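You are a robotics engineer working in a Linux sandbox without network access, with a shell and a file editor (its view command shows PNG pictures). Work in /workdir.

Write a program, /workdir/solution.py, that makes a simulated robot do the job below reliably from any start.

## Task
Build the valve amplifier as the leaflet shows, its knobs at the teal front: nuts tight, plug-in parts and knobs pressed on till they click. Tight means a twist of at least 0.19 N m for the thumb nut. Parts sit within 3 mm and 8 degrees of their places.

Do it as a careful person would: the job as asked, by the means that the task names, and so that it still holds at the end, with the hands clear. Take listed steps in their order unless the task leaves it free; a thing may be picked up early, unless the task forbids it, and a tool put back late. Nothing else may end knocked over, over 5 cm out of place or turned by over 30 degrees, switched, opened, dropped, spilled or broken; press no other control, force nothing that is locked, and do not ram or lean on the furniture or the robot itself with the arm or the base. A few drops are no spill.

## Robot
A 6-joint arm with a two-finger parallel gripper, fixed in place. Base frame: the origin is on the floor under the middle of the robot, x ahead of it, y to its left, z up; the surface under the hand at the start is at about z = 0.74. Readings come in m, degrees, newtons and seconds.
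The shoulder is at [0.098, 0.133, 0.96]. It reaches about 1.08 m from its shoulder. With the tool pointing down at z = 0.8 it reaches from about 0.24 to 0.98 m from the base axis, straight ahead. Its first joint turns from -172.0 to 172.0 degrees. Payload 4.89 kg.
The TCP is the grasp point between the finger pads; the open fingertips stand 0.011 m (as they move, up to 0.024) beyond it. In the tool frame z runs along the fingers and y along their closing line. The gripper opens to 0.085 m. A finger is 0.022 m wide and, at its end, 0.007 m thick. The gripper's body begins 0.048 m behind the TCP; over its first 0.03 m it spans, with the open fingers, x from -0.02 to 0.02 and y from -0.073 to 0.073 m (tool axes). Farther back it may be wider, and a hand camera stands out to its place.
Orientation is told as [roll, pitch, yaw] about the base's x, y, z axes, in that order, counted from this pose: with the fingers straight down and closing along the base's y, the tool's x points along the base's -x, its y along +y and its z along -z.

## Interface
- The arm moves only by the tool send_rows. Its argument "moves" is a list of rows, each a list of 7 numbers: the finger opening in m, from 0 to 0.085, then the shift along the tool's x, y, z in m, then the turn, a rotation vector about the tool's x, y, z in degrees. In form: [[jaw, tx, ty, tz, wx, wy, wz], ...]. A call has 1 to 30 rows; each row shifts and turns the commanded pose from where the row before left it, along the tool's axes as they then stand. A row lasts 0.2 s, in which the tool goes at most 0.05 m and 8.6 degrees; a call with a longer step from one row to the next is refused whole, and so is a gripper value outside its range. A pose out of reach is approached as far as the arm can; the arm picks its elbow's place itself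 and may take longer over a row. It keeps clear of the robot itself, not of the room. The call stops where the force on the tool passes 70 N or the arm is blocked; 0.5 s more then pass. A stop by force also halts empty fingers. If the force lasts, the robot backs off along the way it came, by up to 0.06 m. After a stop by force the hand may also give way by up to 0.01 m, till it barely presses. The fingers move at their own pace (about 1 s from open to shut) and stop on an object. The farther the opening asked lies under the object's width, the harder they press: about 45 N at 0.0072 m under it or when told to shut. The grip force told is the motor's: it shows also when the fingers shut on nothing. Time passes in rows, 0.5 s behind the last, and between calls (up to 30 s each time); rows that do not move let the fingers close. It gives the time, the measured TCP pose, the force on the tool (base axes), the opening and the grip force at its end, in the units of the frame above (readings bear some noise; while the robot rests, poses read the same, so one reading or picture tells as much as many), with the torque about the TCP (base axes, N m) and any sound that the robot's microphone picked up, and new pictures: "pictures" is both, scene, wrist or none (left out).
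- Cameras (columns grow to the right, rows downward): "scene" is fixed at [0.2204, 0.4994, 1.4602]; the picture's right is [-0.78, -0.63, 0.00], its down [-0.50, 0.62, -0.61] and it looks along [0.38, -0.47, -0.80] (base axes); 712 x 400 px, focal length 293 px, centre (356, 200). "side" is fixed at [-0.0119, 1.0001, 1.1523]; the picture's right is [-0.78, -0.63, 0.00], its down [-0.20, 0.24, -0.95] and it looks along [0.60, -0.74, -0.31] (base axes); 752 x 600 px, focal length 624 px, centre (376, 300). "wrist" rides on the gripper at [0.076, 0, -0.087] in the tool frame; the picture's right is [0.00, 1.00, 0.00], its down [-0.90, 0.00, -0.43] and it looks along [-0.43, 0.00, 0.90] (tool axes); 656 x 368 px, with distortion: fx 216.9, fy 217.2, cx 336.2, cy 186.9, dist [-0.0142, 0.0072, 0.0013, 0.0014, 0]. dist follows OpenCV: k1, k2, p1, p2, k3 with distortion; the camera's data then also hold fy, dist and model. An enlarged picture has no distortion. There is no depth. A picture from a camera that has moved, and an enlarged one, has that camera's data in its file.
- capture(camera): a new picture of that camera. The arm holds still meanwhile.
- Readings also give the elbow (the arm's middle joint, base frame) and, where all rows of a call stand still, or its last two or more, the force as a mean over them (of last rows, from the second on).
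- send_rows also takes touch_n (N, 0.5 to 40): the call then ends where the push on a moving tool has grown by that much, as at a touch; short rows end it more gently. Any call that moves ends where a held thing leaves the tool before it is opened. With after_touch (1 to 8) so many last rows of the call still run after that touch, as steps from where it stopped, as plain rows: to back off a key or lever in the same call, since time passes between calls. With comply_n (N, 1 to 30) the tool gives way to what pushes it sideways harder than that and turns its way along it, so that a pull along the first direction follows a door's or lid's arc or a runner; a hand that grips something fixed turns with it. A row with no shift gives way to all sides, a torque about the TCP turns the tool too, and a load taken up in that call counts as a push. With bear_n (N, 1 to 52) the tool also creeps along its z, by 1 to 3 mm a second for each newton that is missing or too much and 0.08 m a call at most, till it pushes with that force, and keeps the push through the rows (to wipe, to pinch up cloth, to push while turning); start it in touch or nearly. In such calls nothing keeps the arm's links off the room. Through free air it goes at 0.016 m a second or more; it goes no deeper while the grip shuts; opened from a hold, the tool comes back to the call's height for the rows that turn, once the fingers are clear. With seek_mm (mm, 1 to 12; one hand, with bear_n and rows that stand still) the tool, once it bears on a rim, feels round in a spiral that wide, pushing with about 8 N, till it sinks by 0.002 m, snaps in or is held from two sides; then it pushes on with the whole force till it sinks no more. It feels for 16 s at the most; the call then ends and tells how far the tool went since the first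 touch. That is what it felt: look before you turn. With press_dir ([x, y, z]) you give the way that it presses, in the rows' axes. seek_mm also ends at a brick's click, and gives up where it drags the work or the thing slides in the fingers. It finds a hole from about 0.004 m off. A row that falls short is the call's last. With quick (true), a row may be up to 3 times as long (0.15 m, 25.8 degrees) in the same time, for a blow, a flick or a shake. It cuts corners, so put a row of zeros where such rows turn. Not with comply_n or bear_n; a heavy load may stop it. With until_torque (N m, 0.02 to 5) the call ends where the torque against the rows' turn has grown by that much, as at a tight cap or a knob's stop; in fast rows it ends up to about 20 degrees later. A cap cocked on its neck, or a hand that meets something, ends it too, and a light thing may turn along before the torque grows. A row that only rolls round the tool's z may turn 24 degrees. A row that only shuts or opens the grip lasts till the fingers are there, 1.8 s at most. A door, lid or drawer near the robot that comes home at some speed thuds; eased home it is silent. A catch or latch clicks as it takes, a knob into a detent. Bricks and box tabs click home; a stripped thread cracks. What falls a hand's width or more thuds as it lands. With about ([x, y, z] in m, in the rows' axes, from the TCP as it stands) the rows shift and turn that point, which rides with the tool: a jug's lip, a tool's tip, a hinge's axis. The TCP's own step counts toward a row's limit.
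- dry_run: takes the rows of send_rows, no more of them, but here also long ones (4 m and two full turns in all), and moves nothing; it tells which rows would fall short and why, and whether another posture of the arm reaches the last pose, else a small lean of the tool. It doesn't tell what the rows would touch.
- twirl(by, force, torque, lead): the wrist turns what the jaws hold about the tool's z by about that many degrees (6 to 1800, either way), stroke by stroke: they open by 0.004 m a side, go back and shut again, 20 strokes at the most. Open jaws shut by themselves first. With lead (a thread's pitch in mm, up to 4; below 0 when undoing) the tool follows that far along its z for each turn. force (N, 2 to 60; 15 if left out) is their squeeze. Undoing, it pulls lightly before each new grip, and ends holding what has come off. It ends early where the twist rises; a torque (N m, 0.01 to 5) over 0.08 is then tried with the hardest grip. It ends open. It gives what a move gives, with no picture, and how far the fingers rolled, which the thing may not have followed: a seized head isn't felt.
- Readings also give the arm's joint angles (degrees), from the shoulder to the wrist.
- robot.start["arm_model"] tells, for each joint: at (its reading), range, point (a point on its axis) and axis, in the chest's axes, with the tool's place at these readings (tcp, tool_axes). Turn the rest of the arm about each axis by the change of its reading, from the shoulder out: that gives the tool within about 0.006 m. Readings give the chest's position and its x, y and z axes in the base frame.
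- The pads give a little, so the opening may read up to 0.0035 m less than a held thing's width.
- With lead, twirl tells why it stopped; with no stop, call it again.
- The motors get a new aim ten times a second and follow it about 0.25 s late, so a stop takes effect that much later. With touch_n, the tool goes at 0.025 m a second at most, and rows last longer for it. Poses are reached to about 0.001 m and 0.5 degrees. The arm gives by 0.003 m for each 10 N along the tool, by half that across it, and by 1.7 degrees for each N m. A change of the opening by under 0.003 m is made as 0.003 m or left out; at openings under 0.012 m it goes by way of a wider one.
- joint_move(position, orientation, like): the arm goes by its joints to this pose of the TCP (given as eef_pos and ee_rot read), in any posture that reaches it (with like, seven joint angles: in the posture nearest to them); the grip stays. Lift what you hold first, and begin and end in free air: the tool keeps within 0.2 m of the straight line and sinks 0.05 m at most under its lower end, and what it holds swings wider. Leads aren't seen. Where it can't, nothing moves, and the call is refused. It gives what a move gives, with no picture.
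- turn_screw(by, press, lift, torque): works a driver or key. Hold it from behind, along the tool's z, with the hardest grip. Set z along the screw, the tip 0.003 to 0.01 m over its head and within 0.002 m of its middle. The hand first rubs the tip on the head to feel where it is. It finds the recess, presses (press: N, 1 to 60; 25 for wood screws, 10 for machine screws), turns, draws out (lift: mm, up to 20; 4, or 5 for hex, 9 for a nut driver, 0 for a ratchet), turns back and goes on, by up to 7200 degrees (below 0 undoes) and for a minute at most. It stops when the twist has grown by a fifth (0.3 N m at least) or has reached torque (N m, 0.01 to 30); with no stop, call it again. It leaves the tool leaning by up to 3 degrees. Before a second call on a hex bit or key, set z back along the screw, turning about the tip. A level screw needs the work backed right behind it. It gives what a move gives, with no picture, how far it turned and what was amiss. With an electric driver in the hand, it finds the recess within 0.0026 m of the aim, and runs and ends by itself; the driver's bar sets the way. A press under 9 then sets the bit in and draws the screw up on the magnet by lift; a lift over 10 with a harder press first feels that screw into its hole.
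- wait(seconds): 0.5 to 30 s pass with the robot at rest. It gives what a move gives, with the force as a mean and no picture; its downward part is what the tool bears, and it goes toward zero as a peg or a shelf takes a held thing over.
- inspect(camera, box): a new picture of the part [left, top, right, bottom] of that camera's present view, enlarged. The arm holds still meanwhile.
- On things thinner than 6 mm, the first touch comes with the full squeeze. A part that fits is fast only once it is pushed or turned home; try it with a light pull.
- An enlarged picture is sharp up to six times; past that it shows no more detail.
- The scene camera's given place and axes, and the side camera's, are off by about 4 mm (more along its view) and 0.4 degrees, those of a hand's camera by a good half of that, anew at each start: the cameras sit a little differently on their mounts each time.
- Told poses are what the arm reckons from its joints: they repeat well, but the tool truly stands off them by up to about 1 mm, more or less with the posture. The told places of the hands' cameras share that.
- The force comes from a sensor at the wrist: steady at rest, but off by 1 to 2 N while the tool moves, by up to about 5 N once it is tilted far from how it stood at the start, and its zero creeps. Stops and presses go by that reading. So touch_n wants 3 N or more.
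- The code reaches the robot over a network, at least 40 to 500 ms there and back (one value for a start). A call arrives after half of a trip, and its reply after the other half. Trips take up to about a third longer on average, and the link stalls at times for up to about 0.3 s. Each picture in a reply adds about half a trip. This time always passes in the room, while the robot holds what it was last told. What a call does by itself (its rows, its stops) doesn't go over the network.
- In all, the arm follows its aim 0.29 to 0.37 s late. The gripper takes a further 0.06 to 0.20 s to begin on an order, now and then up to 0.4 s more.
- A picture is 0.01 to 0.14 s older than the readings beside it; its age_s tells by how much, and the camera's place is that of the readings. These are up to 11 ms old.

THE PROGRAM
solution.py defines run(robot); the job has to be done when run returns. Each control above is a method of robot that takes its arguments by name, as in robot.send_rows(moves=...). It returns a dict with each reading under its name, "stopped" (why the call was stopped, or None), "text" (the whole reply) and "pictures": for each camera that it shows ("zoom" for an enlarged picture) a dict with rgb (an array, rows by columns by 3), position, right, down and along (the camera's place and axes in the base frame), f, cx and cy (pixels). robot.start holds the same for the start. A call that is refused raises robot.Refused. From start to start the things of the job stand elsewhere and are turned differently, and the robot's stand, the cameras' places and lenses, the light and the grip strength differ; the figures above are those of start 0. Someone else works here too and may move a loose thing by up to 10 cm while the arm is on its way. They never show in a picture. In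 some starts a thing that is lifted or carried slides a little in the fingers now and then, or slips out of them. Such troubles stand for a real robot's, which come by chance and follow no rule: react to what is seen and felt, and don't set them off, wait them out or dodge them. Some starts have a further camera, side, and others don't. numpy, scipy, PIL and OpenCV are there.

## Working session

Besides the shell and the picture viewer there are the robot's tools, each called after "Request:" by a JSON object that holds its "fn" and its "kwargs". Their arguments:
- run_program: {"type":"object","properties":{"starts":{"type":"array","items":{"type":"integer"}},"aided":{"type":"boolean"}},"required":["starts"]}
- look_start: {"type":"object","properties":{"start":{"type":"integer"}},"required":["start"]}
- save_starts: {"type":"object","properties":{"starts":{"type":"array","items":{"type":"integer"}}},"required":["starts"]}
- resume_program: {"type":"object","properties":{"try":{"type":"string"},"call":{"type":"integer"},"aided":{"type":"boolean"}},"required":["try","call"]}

Start 0 reads:
clock: 0.0
eef_pos: [0.5087, 0.0097, 1.0024]
ee_rot: [0.0, 0.0, 0.1]
contact_force: [0.0, 0.0, 0.0]
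ft_torque: [0.0, 0.0, 0.0]
width: 0.0851
grip_force: 0.0
joint angles: [-16.2, -5.2, 0.0, 115.9, 110.7, 90.0, -16.2]
elbow: [0.0249, 0.017, 1.3829]
chest position: [0.0001, -0.0001, 0.9601]
chest axes: [[1.0, 0.0004, 0.0], [-0.0004, 1.0, 0.0], [0.0, 0.0, 1.0]]
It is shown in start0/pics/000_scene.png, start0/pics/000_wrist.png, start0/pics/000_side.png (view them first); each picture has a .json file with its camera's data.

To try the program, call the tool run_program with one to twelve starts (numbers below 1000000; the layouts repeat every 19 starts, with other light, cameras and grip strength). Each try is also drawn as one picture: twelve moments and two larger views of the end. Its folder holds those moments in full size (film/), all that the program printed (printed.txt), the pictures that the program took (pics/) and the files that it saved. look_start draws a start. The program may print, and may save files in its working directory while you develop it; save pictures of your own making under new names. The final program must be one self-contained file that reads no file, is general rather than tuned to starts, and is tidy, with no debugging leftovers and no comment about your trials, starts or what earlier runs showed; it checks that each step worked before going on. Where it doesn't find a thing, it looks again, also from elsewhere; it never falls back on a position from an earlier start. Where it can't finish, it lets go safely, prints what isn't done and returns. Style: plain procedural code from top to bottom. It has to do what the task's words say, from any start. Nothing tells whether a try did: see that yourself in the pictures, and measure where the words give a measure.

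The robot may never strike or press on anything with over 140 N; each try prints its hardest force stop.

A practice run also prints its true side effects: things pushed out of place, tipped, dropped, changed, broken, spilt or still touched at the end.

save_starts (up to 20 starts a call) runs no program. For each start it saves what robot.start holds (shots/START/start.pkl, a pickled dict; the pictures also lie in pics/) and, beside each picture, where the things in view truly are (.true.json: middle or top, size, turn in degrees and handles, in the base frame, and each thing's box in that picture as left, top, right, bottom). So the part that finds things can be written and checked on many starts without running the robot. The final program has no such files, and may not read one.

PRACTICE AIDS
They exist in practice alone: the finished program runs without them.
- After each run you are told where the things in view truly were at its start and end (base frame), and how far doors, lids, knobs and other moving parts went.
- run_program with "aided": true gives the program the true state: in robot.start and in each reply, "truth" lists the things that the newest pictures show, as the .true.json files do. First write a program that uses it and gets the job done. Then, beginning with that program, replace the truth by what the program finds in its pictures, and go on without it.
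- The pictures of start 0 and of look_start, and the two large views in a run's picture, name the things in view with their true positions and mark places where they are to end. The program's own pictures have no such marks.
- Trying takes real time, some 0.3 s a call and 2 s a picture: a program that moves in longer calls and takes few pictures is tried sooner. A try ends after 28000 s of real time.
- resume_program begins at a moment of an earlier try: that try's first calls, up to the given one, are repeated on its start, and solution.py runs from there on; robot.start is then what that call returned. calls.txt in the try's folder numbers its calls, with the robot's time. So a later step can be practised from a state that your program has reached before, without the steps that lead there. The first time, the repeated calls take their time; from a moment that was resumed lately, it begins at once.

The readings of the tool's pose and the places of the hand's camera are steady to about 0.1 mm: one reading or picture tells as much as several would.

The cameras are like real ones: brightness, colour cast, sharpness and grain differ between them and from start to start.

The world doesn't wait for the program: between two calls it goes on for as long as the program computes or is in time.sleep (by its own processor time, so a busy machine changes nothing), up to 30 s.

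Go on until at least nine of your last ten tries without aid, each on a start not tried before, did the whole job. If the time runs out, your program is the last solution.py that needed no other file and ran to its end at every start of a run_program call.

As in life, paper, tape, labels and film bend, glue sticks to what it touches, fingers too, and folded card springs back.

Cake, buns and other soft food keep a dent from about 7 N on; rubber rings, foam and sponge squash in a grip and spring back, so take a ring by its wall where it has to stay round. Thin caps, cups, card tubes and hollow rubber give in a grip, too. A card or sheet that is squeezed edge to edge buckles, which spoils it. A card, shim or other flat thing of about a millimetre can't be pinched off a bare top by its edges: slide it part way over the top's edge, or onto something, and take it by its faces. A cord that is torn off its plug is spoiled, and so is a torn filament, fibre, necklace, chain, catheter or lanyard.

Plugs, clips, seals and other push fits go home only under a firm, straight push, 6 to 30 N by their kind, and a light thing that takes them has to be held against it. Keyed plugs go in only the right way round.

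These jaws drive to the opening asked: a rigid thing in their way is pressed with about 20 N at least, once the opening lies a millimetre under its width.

```bash
cd /workdir; ls -laR . | head -50; cat start0/pics/*.json; nproc; free -g; python3 -V; pip list 2>/dev/null
```

```text
.:
total 16
drwxr-xr-x  4 agent agent 4096 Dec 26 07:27 .
drwxr-xr-x 22 root  root  4096 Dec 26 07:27 ..
drwxr-xr-x  2 agent agent 4096 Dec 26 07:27 pics
drwxr-xr-x  3 agent agent 4096 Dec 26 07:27 start0

./pics:
total 8
drwxr-xr-x 2 agent agent 4096 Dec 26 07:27 .
drwxr-xr-x 4 agent agent 4096 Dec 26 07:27 ..

./start0:
total 12
drwxr-xr-x 3 agent agent 4096 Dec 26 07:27 .
drwxr-xr-x 4 agent agent 4096 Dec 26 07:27 ..
drwxr-xr-x 2 agent agent 4096 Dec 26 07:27 pics

./start0/pics:
total 1408
drwxr-xr-x 2 agent agent   4096 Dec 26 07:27 .
drwxr-xr-x 3 agent agent   4096 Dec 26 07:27 ..
-rw-r--r-- 1 agent agent    198 Jan  1  1970 000_scene.json
-rw-r--r-- 1 agent agent 479702 Jan  1  1970 000_scene.png
-rw-r--r-- 1 agent agent    198 Jan  1  1970 000_side.json
-rw-r--r-- 1 agent agent 573716 Jan  1  1970 000_side.png
-rw-r--r-- 1 agent agent    269 Jan  1  1970 000_wrist.json
-rw-r--r-- 1 agent agent 356998 Jan  1  1970 000_wrist.png
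{"position": [0.2204, 0.4994, 1.4602], "right": [-0.7778, -0.6285, 0.0], "down": [-0.5002, 0.619, -0.6054], "along": [0.3805, -0.4709, -0.7959], "f": 293.0, "cx": 356.0, "cy": 200.0, "age_s": 0.122}{"position": [-0.0119, 1.0001, 1.1523], "right": [-0.7766, -0.6301, 0.0], "down": [-0.1967, 0.2424, -0.95], "along": [0.5986, -0.7377, -0.3122], "f": 624.3, "cx": 376.0, "cy": 300.0, "age_s": 0.107}{"position": [0.433, 0.0098, 1.09], "right": [-0.0019, 1.0, 0.0003], "down": [0.9031, 0.0016, 0.4296], "along": [0.4296, 0.001, -0.9031], "f": 216.9, "cx": 336.2, "cy": 186.9, "fy": 217.2, "dist": [-0.0142, 0.0072, 0.0013, 0.0014, 0], "model": "radial", "age_s": 0.034}2
               total        used        free      shared  buff/cache   available
Mem:               3           0           3           0           0           3
Swap:              0           0           0
Python 3.13.15
```

View /workdir/start0/pics/000_scene.png

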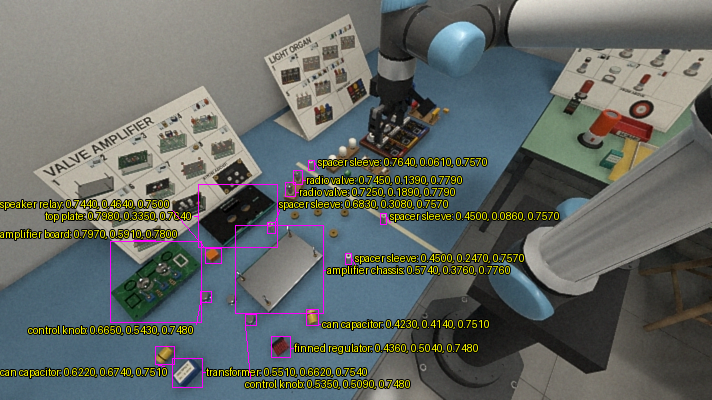

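View /workdir/start0/pics/000_wrist.png

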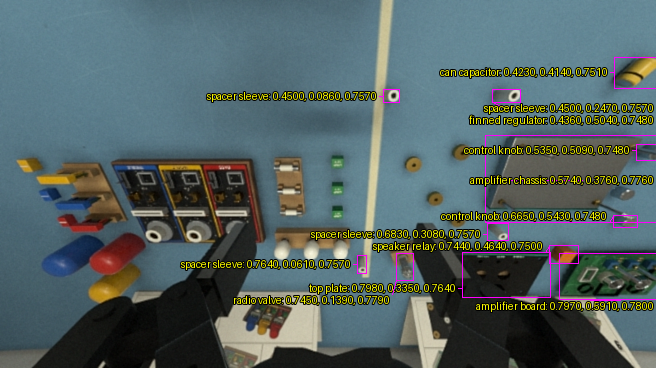

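View /workdir/start0/pics/000_side.png

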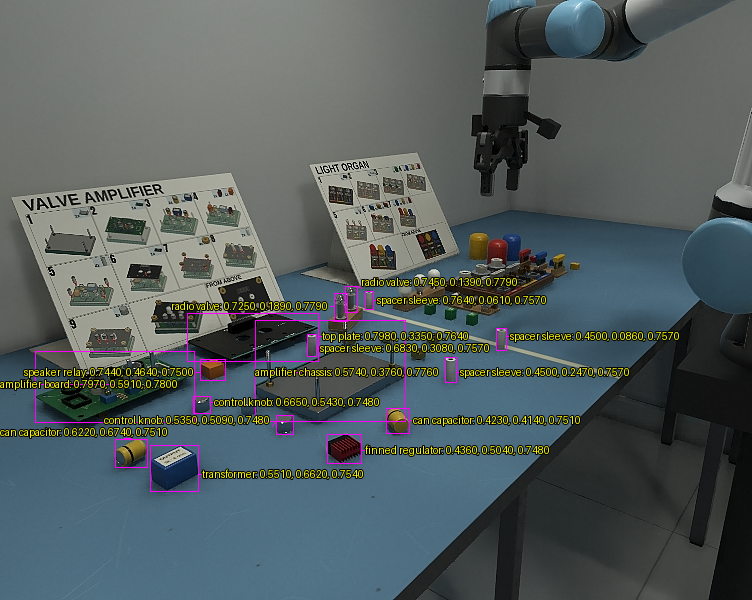

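Request:
{"fn": "save_starts", "kwargs": {"starts": [0,1,2,3,4,5,6,7,8,9,10,11,12,13,14,15,16,17,18]}}

```text
shots/0: start.pkl, pics/000_scene.true.json, pics/000_wrist.true.json, pics/000_side.true.json
shots/1: start.pkl, pics/000_scene.true.json, pics/000_wrist.true.json, pics/000_side.true.json
shots/2: start.pkl, pics/000_scene.true.json, pics/000_wrist.true.json, pics/000_side.true.json
shots/3: start.pkl, pics/000_scene.true.json, pics/000_wrist.true.json, pics/000_side.true.json
shots/4: start.pkl, pics/000_scene.true.json, pics/000_wrist.true.json, pics/000_side.true.json
shots/5: start.pkl, pics/000_scene.true.json, pics/000_wrist.true.json, pics/000_side.true.json
shots/6: start.pkl, pics/000_scene.true.json, pics/000_wrist.true.json, pics/000_side.true.json
shots/7: start.pkl, pics/000_scene.true.json, pics/000_wrist.true.json, pics/000_side.true.json
shots/8: start.pkl, pics/000_scene.true.json, pics/000_wrist.true.json, pics/000_side.true.json
shots/9: start.pkl, pics/000_scene.true.json, pics/000_wrist.true.json, pics/000_side.true.json
shots/10: start.pkl, pics/000_scene.true.json, pics/000_wrist.true.json, pics/000_side.true.json
shots/11: start.pkl, pics/000_scene.true.json, pics/000_wrist.true.json, pics/000_side.true.json
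shots/12: start.pkl, pics/000_scene.true.json, pics/000_wrist.true.json, pics/000_side.true.json
shots/13: start.pkl, pics/000_scene.true.json, pics/000_wrist.true.json, pics/000_side.true.json
shots/14: start.pkl, pics/000_scene.true.json, pics/000_wrist.true.json, pics/000_side.true.json
shots/15: start.pkl, pics/000_scene.true.json, pics/000_wrist.true.json, pics/000_side.true.json
shots/16: start.pkl, pics/000_scene.true.json, pics/000_wrist.true.json, pics/000_side.true.json
shots/17: start.pkl, pics/000_scene.true.json, pics/000_wrist.true.json, pics/000_side.true.json
shots/18: start.pkl, pics/000_scene.true.json, pics/000_wrist.true.json, pics/000_side.true.json
```

```bash
cd /workdir; ls -R shots | head -40; cat shots/0/pics/*scene*.true.json; python3 -c "import numpy, scipy, cv2, PIL; print(numpy.__version__, scipy.__version__, cv2.__version__, PIL.__version__)"; python3 -c "import sklearn" ; python3 -c "import torch"; python3 -c "import matplotlib"; python3 -c "import numba"; which gcc
```

```text
shots:
0
1
10
11
12
13
14
15
16
17
18
2
3
4
5
6
7
8
9

shots/0:
pics
start.pkl

shots/0/pics:
000_scene.json
000_scene.png
000_scene.true.json
000_side.json
000_side.png
000_side.true.json
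000_wrist.json
000_wrist.png
000_wrist.true.json

shots/1:
pics
start.pkl

{"time_s": 0.0, "things": [{"name": "amplifier chassis", "centre": [0.574, 0.376, 0.776], "size": [0.19, 0.127, 0.071], "yaw": 90.0, "tilt": 0, "foot_top_z": [0.74, 0.811], "box": [235, 225, 323, 313]}, {"name": "amplifier board", "centre": [0.797, 0.591, 0.78], "size": [0.18, 0.116, 0.052], "yaw": -88.0, "tilt": 0, "foot_top_z": [0.754, 0.806], "box": [110, 241, 201, 322]}, {"name": "top plate", "centre": [0.798, 0.335, 0.764], "size": [0.19, 0.124, 0.021], "yaw": -91.0, "tilt": 0, "foot_top_z": [0.754, 0.775], "box": [198, 184, 277, 247]}, {"name": "spacer sleeve", "centre": [0.45, 0.247, 0.757], "size": [0.015, 0.015, 0.034], "yaw": 169.0, "tilt": 0, "foot_top_z": [0.74, 0.774], "box": [345, 253, 351, 264]}, {"name": "spacer sleeve", "centre": [0.45, 0.086, 0.757], "size": [0.015, 0.015, 0.034], "yaw": 165.0, "tilt": 0, "foot_top_z": [0.74, 0.774], "box": [380, 213, 386, 224]}, {"name": "spacer sleeve", "centre": [0.764, 0.061, 0.757], "size": [0.015, 0.015, 0.034], "yaw": -166.0, "tilt": 0, "foot_top_z": [0.74, 0.774], "box": [308, 160, 314, 170]}, {"name": "spacer sleeve", "centre": [0.683, 0.308, 0.757], "size": [0.015, 0.015, 0.034], "yaw": -131.0, "tilt": 0, "foot_top_z": [0.74, 0.774], "box": [267, 222, 275, 233]}, {"name": "transformer", "centre": [0.551, 0.662, 0.754], "size": [0.042, 0.03, 0.028], "yaw": -90.0, "tilt": 0, "foot_top_z": [0.74, 0.768], "box": [172, 358, 202, 387]}, {"name": "speaker relay", "centre": [0.744, 0.464, 0.75], "size": [0.02, 0.027, 0.026], "yaw": 85.0, "tilt": 90, "foot_top_z": [0.74, 0.76], "box": [205, 248, 221, 263]}, {"name": "finned regulator", "centre": [0.436, 0.504, 0.748], "size": [0.016, 0.03, 0.029], "yaw": 168.0, "tilt": 90, "foot_top_z": [0.74, 0.756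], "box": [271, 336, 290, 357]}, {"name": "can capacitor", "centre": [0.423, 0.414, 0.751], "size": [0.022, 0.022, 0.029], "yaw": 148.0, "tilt": 90, "foot_top_z": [0.74, 0.762], "box": [306, 309, 318, 325]}, {"name": "can capacitor", "centre": [0.622, 0.674, 0.751], "size": [0.022, 0.022, 0.029], "yaw": -84.0, "tilt": 90, "foot_top_z": [0.74, 0.762], "box": [155, 346, 174, 364]}, {"name": "radio valve", "centre": [0.725, 0.189, 0.779], "size": [0.022, 0.022, 0.068], "yaw": -69.0, "tilt": 0, "foot_top_z": [0.745, 0.813], "box": [285, 182, 295, 196]}, {"name": "radio valve", "centre": [0.745, 0.139, 0.779], "size": [0.022, 0.022, 0.068], "yaw": -69.0, "tilt": 0, "foot_top_z": [0.745, 0.813], "box": [293, 170, 302, 184]}, {"name": "control knob", "centre": [0.665, 0.543, 0.748], "size": [0.021, 0.021, 0.016], "yaw": -57.0, "tilt": 0, "foot_top_z": [0.74, 0.756], "box": [200, 291, 211, 302]}, {"name": "control knob", "centre": [0.535, 0.509, 0.748], "size": [0.021, 0.021, 0.016], "yaw": -81.0, "tilt": 0, "foot_top_z": [0.74, 0.756], "box": [245, 314, 256, 325]}]}2.3.5 1.16.1 4.12.0 12.3.0Traceback (most recent call last):
  File "<string>", line 1, in <module>
    import sklearn
ModuleNotFoundError: No module named 'sklearn'
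Traceback (most recent call last):
  File "<string>", line 1, in <module>
    import torch
ModuleNotFoundError: No module named 'torch'
Traceback (most recent call last):
  File "<string>", line 1, in <module>
    import matplotlib
ModuleNotFoundError: No module named 'matplotlib'
Traceback (most recent call last):
  File "<string>", line 1, in <module>
    import numba
ModuleNotFoundError: No module named 'numba'
which: no gcc in (/usr/local/sbin:/usr/local/bin:/usr/sbin:/usr/bin:/sbin:/bin)
```

```bash
cd /workdir; python3 -c "
import pickle, json, numpy as np, cv2
s=pickle.load(open('shots/0/start.pkl','rb'))
for k,v in s.items():
    if k=='pictures':
        for c,p in v.items(): print(c,{kk:(vv if kk!='rgb' else vv.shape) for kk,vv in p.items()})
    else: print(k,v)
for i in range(19):
    s=pickle.load(open(f'shots/{i}/start.pkl','rb'))
    print(i,s['eef_pos'],s['ee_rot'],s['chest position'] if 'chest position' in s else '', [(c,p['rgb'].shape,np.round(p['position'],2),p['f']) for c,p in s['pictures'].items()])
ims=[]
for i in range(19):
    s=pickle.load(open(f'shots/{i}/start.pkl','rb'))
    im=cv2.resize(s['pictures']['scene']['rgb'][:,:,::-1],(712,400)).copy()
    cv2.putText(im,str(i),(5,25),0,1,(0,0,255),2)
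    ims.append(im)
ims.append(ims[0]*0)
ims.append(ims[0]*0)
for j in range(0,18,6):
    cv2.imwrite(f'/tmp/m{j}.png',np.vstack([np.hstack(ims[j+2*k:j+2*k+2]) for k in range(3)]))
"

```

```text
stopped None
text clock: 0.0
eef_pos: [0.5087, 0.0097, 1.0024]
ee_rot: [0.0, 0.0, 0.1]
contact_force: [0.0, 0.0, 0.0]
ft_torque: [0.0, 0.0, 0.0]
width: 0.0851
grip_force: 0.0
joint angles: [-16.2, -5.2, 0.0, 115.9, 110.7, 90.0, -16.2]
elbow: [0.0249, 0.017, 1.3829]
chest position: [0.0001, -0.0001, 0.9601]
chest axes: [[1.0, 0.0004, 0.0], [-0.0004, 1.0, 0.0], [0.0, 0.0, 1.0]]
clock 0.0
eef_pos [0.5087, 0.0097, 1.0024]
ee_rot [0.0, 0.0, 0.1]
contact_force [0.0, 0.0, 0.0]
ft_torque [0.0, 0.0, 0.0]
width 0.0851
grip_force 0.0
joint angles [-16.2, -5.2, 0.0, 115.9, 110.7, 90.0, -16.2]
elbow [0.0249, 0.017, 1.3829]
chest position [0.0001, -0.0001, 0.9601]
chest axes [[1.0, 0.0004, 0.0], [-0.0004, 1.0, 0.0], [0.0, 0.0, 1.0]]
scene {'position': array([0.2204, 0.4994, 1.4602]), 'right': array([-0.7778, -0.6285,  0.    ]), 'down': array([-0.5002,  0.619 , -0.6054]), 'along': array([ 0.3805, -0.4709, -0.7959]), 'f': 293.0, 'cx': 356.0, 'cy': 200.0, 'age_s': 0.122, 'rgb': (400, 712, 3)}
wrist {'position': array([0.433 , 0.0098, 1.09  ]), 'right': array([-1.9e-03,  1.0e+00,  3.0e-04]), 'down': array([0.9031, 0.0016, 0.4296]), 'along': array([ 0.4296,  0.001 , -0.9031]), 'f': 216.9, 'cx': 336.2, 'cy': 186.9, 'fy': 217.2, 'dist': array([-0.0142,  0.0072,  0.0013,  0.0014,  0.    ]), 'model': 'radial', 'age_s': 0.034, 'rgb': (368, 656, 3)}
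side {'position': array([-0.0119,  1.0001,  1.1523]), 'right': array([-0.7766, -0.6301,  0.    ]), 'down': array([-0.1967,  0.2424, -0.95  ]), 'along': array([ 0.5986, -0.7377, -0.3122]), 'f': 624.3, 'cx': 376.0, 'cy': 300.0, 'age_s': 0.107, 'rgb': (600, 752, 3)}
arm_model {'at': [-16.16, -5.17, 0.0, 115.88, 110.72, 89.98, -16.21], 'range': [[-170.0, 170.0], [-95.0, 112.0], [0.0, 0.0], [2.0, 164.0], [-66.0, 273.0], [-170.0, 170.0], [-175.0, 175.0]], 'point': [[0.06, 0.0, 0.0], [0.0984, 0.1325, 0.0], [0.0984, 0.1325, 0.0], [0.0252, 0.0174, 0.4233], [0.3774, -0.0847, 0.2846], [0.4127, 0.0373, 0.2846], [0.5088, 0.0095, 0.1846]], 'axis': [[0.0, 0.0, 1.0], [0.2784, 0.9605, 0.0], [0.0, 0.0, 0.0], [0.2784, 0.9605, 0.0], [-0.2784, -0.9605, 0.0], [-0.9605, 0.2784, 0.0], [0.0001, 0.0003, -1.0]], 'slides': [False, False, False, False, False, False, False], 'tcp': [0.5088, 0.0095, 0.0425], 'tool_axes': [[-1.0, -0.0009, -0.0001], [-0.0009, 1.0, 0.0003], [0.0001, 0.0003, -1.0]]}
0 [0.5087, 0.0097, 1.0024] [0.0, 0.0, 0.1] [0.0001, -0.0001, 0.9601] [('scene', (400, 712, 3), array([0.22, 0.5 , 1.46]), 293.0), ('wrist', (368, 656, 3), array([0.43, 0.01, 1.09]), 216.9), ('side', (600, 752, 3), array([-0.01,  1.  ,  1.15]), 624.3)]
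1 [0.2235, -0.3874, 1.0165] [0.0, 0.0, 0.0] [0.0, 0.0, 0.9601] [('scene', (400, 712, 3), array([0.4 , 0.65, 1.46]), 299.2), ('wrist', (368, 656, 3), array([ 0.15, -0.39,  1.1 ]), 216.9), ('side', (600, 752, 3), array([1.43, 0.21, 1.34]), 824.2)]
2 [0.2721, 0.347, 1.0084] [-0.1, 0.1, 0.1] [0.0001, 0.0001, 0.9598] [('scene', (400, 712, 3), array([0.4 , 0.5 , 1.31]), 254.4), ('wrist', (368, 656, 3), array([0.2 , 0.35, 1.1 ]), 216.9), ('side', (600, 752, 3), array([ 0.3 , -0.5 ,  1.24]), 746.7)]
3 [0.2205, -0.3846, 0.9872] [0.1, 0.0, 0.0] [-0.0001, 0.0001, 0.96] [('scene', (400, 712, 3), array([ 0.22, -0.65,  1.3 ]), 233.9), ('wrist', (368, 656, 3), array([ 0.14, -0.38,  1.07]), 216.9), ('side', (600, 752, 3), array([-0.02, -0.87,  1.24]), 824.2)]
4 [0.5376, 0.2274, 1.0057] [0.0, 0.1, -0.1] [-0.0001, 0.0001, 0.96] [('scene', (400, 712, 3), array([ 0.22, -0.65,  1.3 ]), 330.5), ('wrist', (368, 656, 3), array([0.46, 0.23, 1.09]), 216.9), ('side', (600, 752, 3), array([-0.35,  0.75,  1.07]), 793.4)]
5 [0.6132, -0.0356, 1.0576] [0.0, 0.0, 0.0] [0.0001, -0.0001, 0.9599] [('scene', (400, 712, 3), array([0.05, 0.65, 1.3 ]), 239.8), ('wrist', (368, 656, 3), array([ 0.54, -0.04,  1.14]), 216.9), ('side', (600, 752, 3), array([0.42, 1.16, 1.09]), 718.2)]
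6 [0.5393, 0.1342, 1.05] [0.0, 0.0, 0.1] [-0.0001, -0.0, 0.9601] [('scene', (400, 712, 3), array([0.22, 0.5 , 1.46]), 314.4), ('wrist', (368, 656, 3), array([0.46, 0.13, 1.14]), 216.9), ('side', (600, 752, 3), array([ 0.12, -0.25,  1.13]), 732.1)]
7 [0.3696, 0.2689, 1.0457] [0.0, 0.1, 0.1] [0.0001, -0.0003, 0.96] [('scene', (400, 712, 3), array([ 0.4, -0.5,  1.3]), 285.5), ('wrist', (368, 656, 3), array([0.29, 0.27, 1.13]), 216.9), ('side', (600, 752, 3), array([ 0.09, -0.76,  1.29]), 824.2)]
8 [0.5194, 0.2539, 1.0127] [0.0, 0.0, 0.0] [0.0, -0.0001, 0.96] [('scene', (400, 712, 3), array([ 0.4, -0.5,  1.3]), 242.8), ('wrist', (368, 656, 3), array([0.44, 0.25, 1.1 ]), 216.9), ('side', (600, 752, 3), array([0.08, 1.01, 1.26]), 753.7)]
9 [0.3056, 0.4543, 1.0271] [0.0, 0.0, 0.0] [0.0, 0.0, 0.96] [('scene', (400, 712, 3), array([ 0.05, -0.65,  1.46]), 287.4), ('wrist', (368, 656, 3), array([0.23, 0.45, 1.11]), 216.9), ('side', (600, 752, 3), array([ 0.19, -0.26,  1.26]), 690.9)]
10 [0.1755, -0.6084, 1.0419] [0.0, 0.0, -0.1] [0.0001, 0.0001, 0.9599] [('scene', (400, 712, 3), array([ 0.4 , -0.5 ,  1.47]), 246.9), ('wrist', (368, 656, 3), array([ 0.1 , -0.61,  1.13]), 216.9), ('side', (600, 752, 3), array([ 1.24, -0.44,  1.26]), 630.5)]
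11 [0.5239, 0.2922, 1.035] [0.0, 0.0, 0.0] [0.0001, 0.0, 0.9602] [('scene', (400, 712, 3), array([ 0.4 , -0.65,  1.47]), 328.0), ('wrist', (368, 656, 3), array([0.45, 0.29, 1.12]), 216.9), ('side', (600, 752, 3), array([ 0.56, -0.34,  1.12]), 655.3)]
12 [0.5047, 0.3199, 1.0393] [0.0, 0.1, 0.1] [0.0001, 0.0, 0.9602] [('scene', (400, 712, 3), array([0.05, 0.65, 1.46]), 308.9), ('wrist', (368, 656, 3), array([0.43, 0.32, 1.13]), 216.9), ('side', (600, 752, 3), array([-0.14,  1.29,  1.38]), 824.2)]
13 [0.3155, -0.5448, 0.9964] [0.0, 0.0, 0.0] [0.0001, 0.0, 0.96] [('scene', (400, 712, 3), array([0.4, 0.5, 1.3]), 258.9), ('wrist', (368, 656, 3), array([ 0.24, -0.55,  1.08]), 216.9), ('side', (600, 752, 3), array([ 1.31, -0.4 ,  1.28]), 767.7)]
14 [0.4058, -0.3455, 1.0054] [0.0, 0.0, 0.0] [0.0, -0.0001, 0.9598] [('scene', (400, 712, 3), array([ 0.05, -0.5 ,  1.3 ]), 224.2), ('wrist', (368, 656, 3), array([ 0.33, -0.35,  1.09]), 216.9), ('side', (600, 752, 3), array([ 1.31, -0.36,  1.25]), 661.7)]
15 [0.3892, 0.3517, 1.0198] [0.0, 0.0, 0.0] [-0.0001, 0.0001, 0.9599] [('scene', (400, 712, 3), array([ 0.4, -0.5,  1.3]), 314.9), ('wrist', (368, 656, 3), array([0.31, 0.35, 1.11]), 216.9), ('side', (600, 752, 3), array([ 0.21, -0.2 ,  1.22]), 725.9)]
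16 [0.2709, 0.3504, 1.0535] [0.0, 0.0, 0.1] [-0.0001, 0.0001, 0.9602] [('scene', (400, 712, 3), array([ 0.22, -0.65,  1.46]), 257.5), ('wrist', (368, 656, 3), array([0.2 , 0.35, 1.14]), 216.9), ('side', (600, 752, 3), array([-0.35,  1.24,  1.37]), 824.2)]
17 [0.4323, 0.3463, 1.083] [-0.1, 0.1, 0.0] [-0.0, -0.0, 0.9598] [('scene', (400, 712, 3), array([ 0.4 , -0.65,  1.47]), 241.6), ('wrist', (368, 656, 3), array([0.36, 0.35, 1.17]), 216.9), ('side', (600, 752, 3), array([ 0.4 , -0.43,  1.28]), 699.2)]
18 [0.5233, 0.2429, 1.0586] [-0.1, 0.0, 0.0] [0.0001, 0.0, 0.9601] [('scene', (400, 712, 3), array([ 0.05, -0.5 ,  1.3 ]), 250.8), ('wrist', (368, 656, 3), array([0.45, 0.24, 1.15]), 216.9), ('side', (600, 752, 3), array([-0.  ,  0.96,  1.25]), 727.0)]
```

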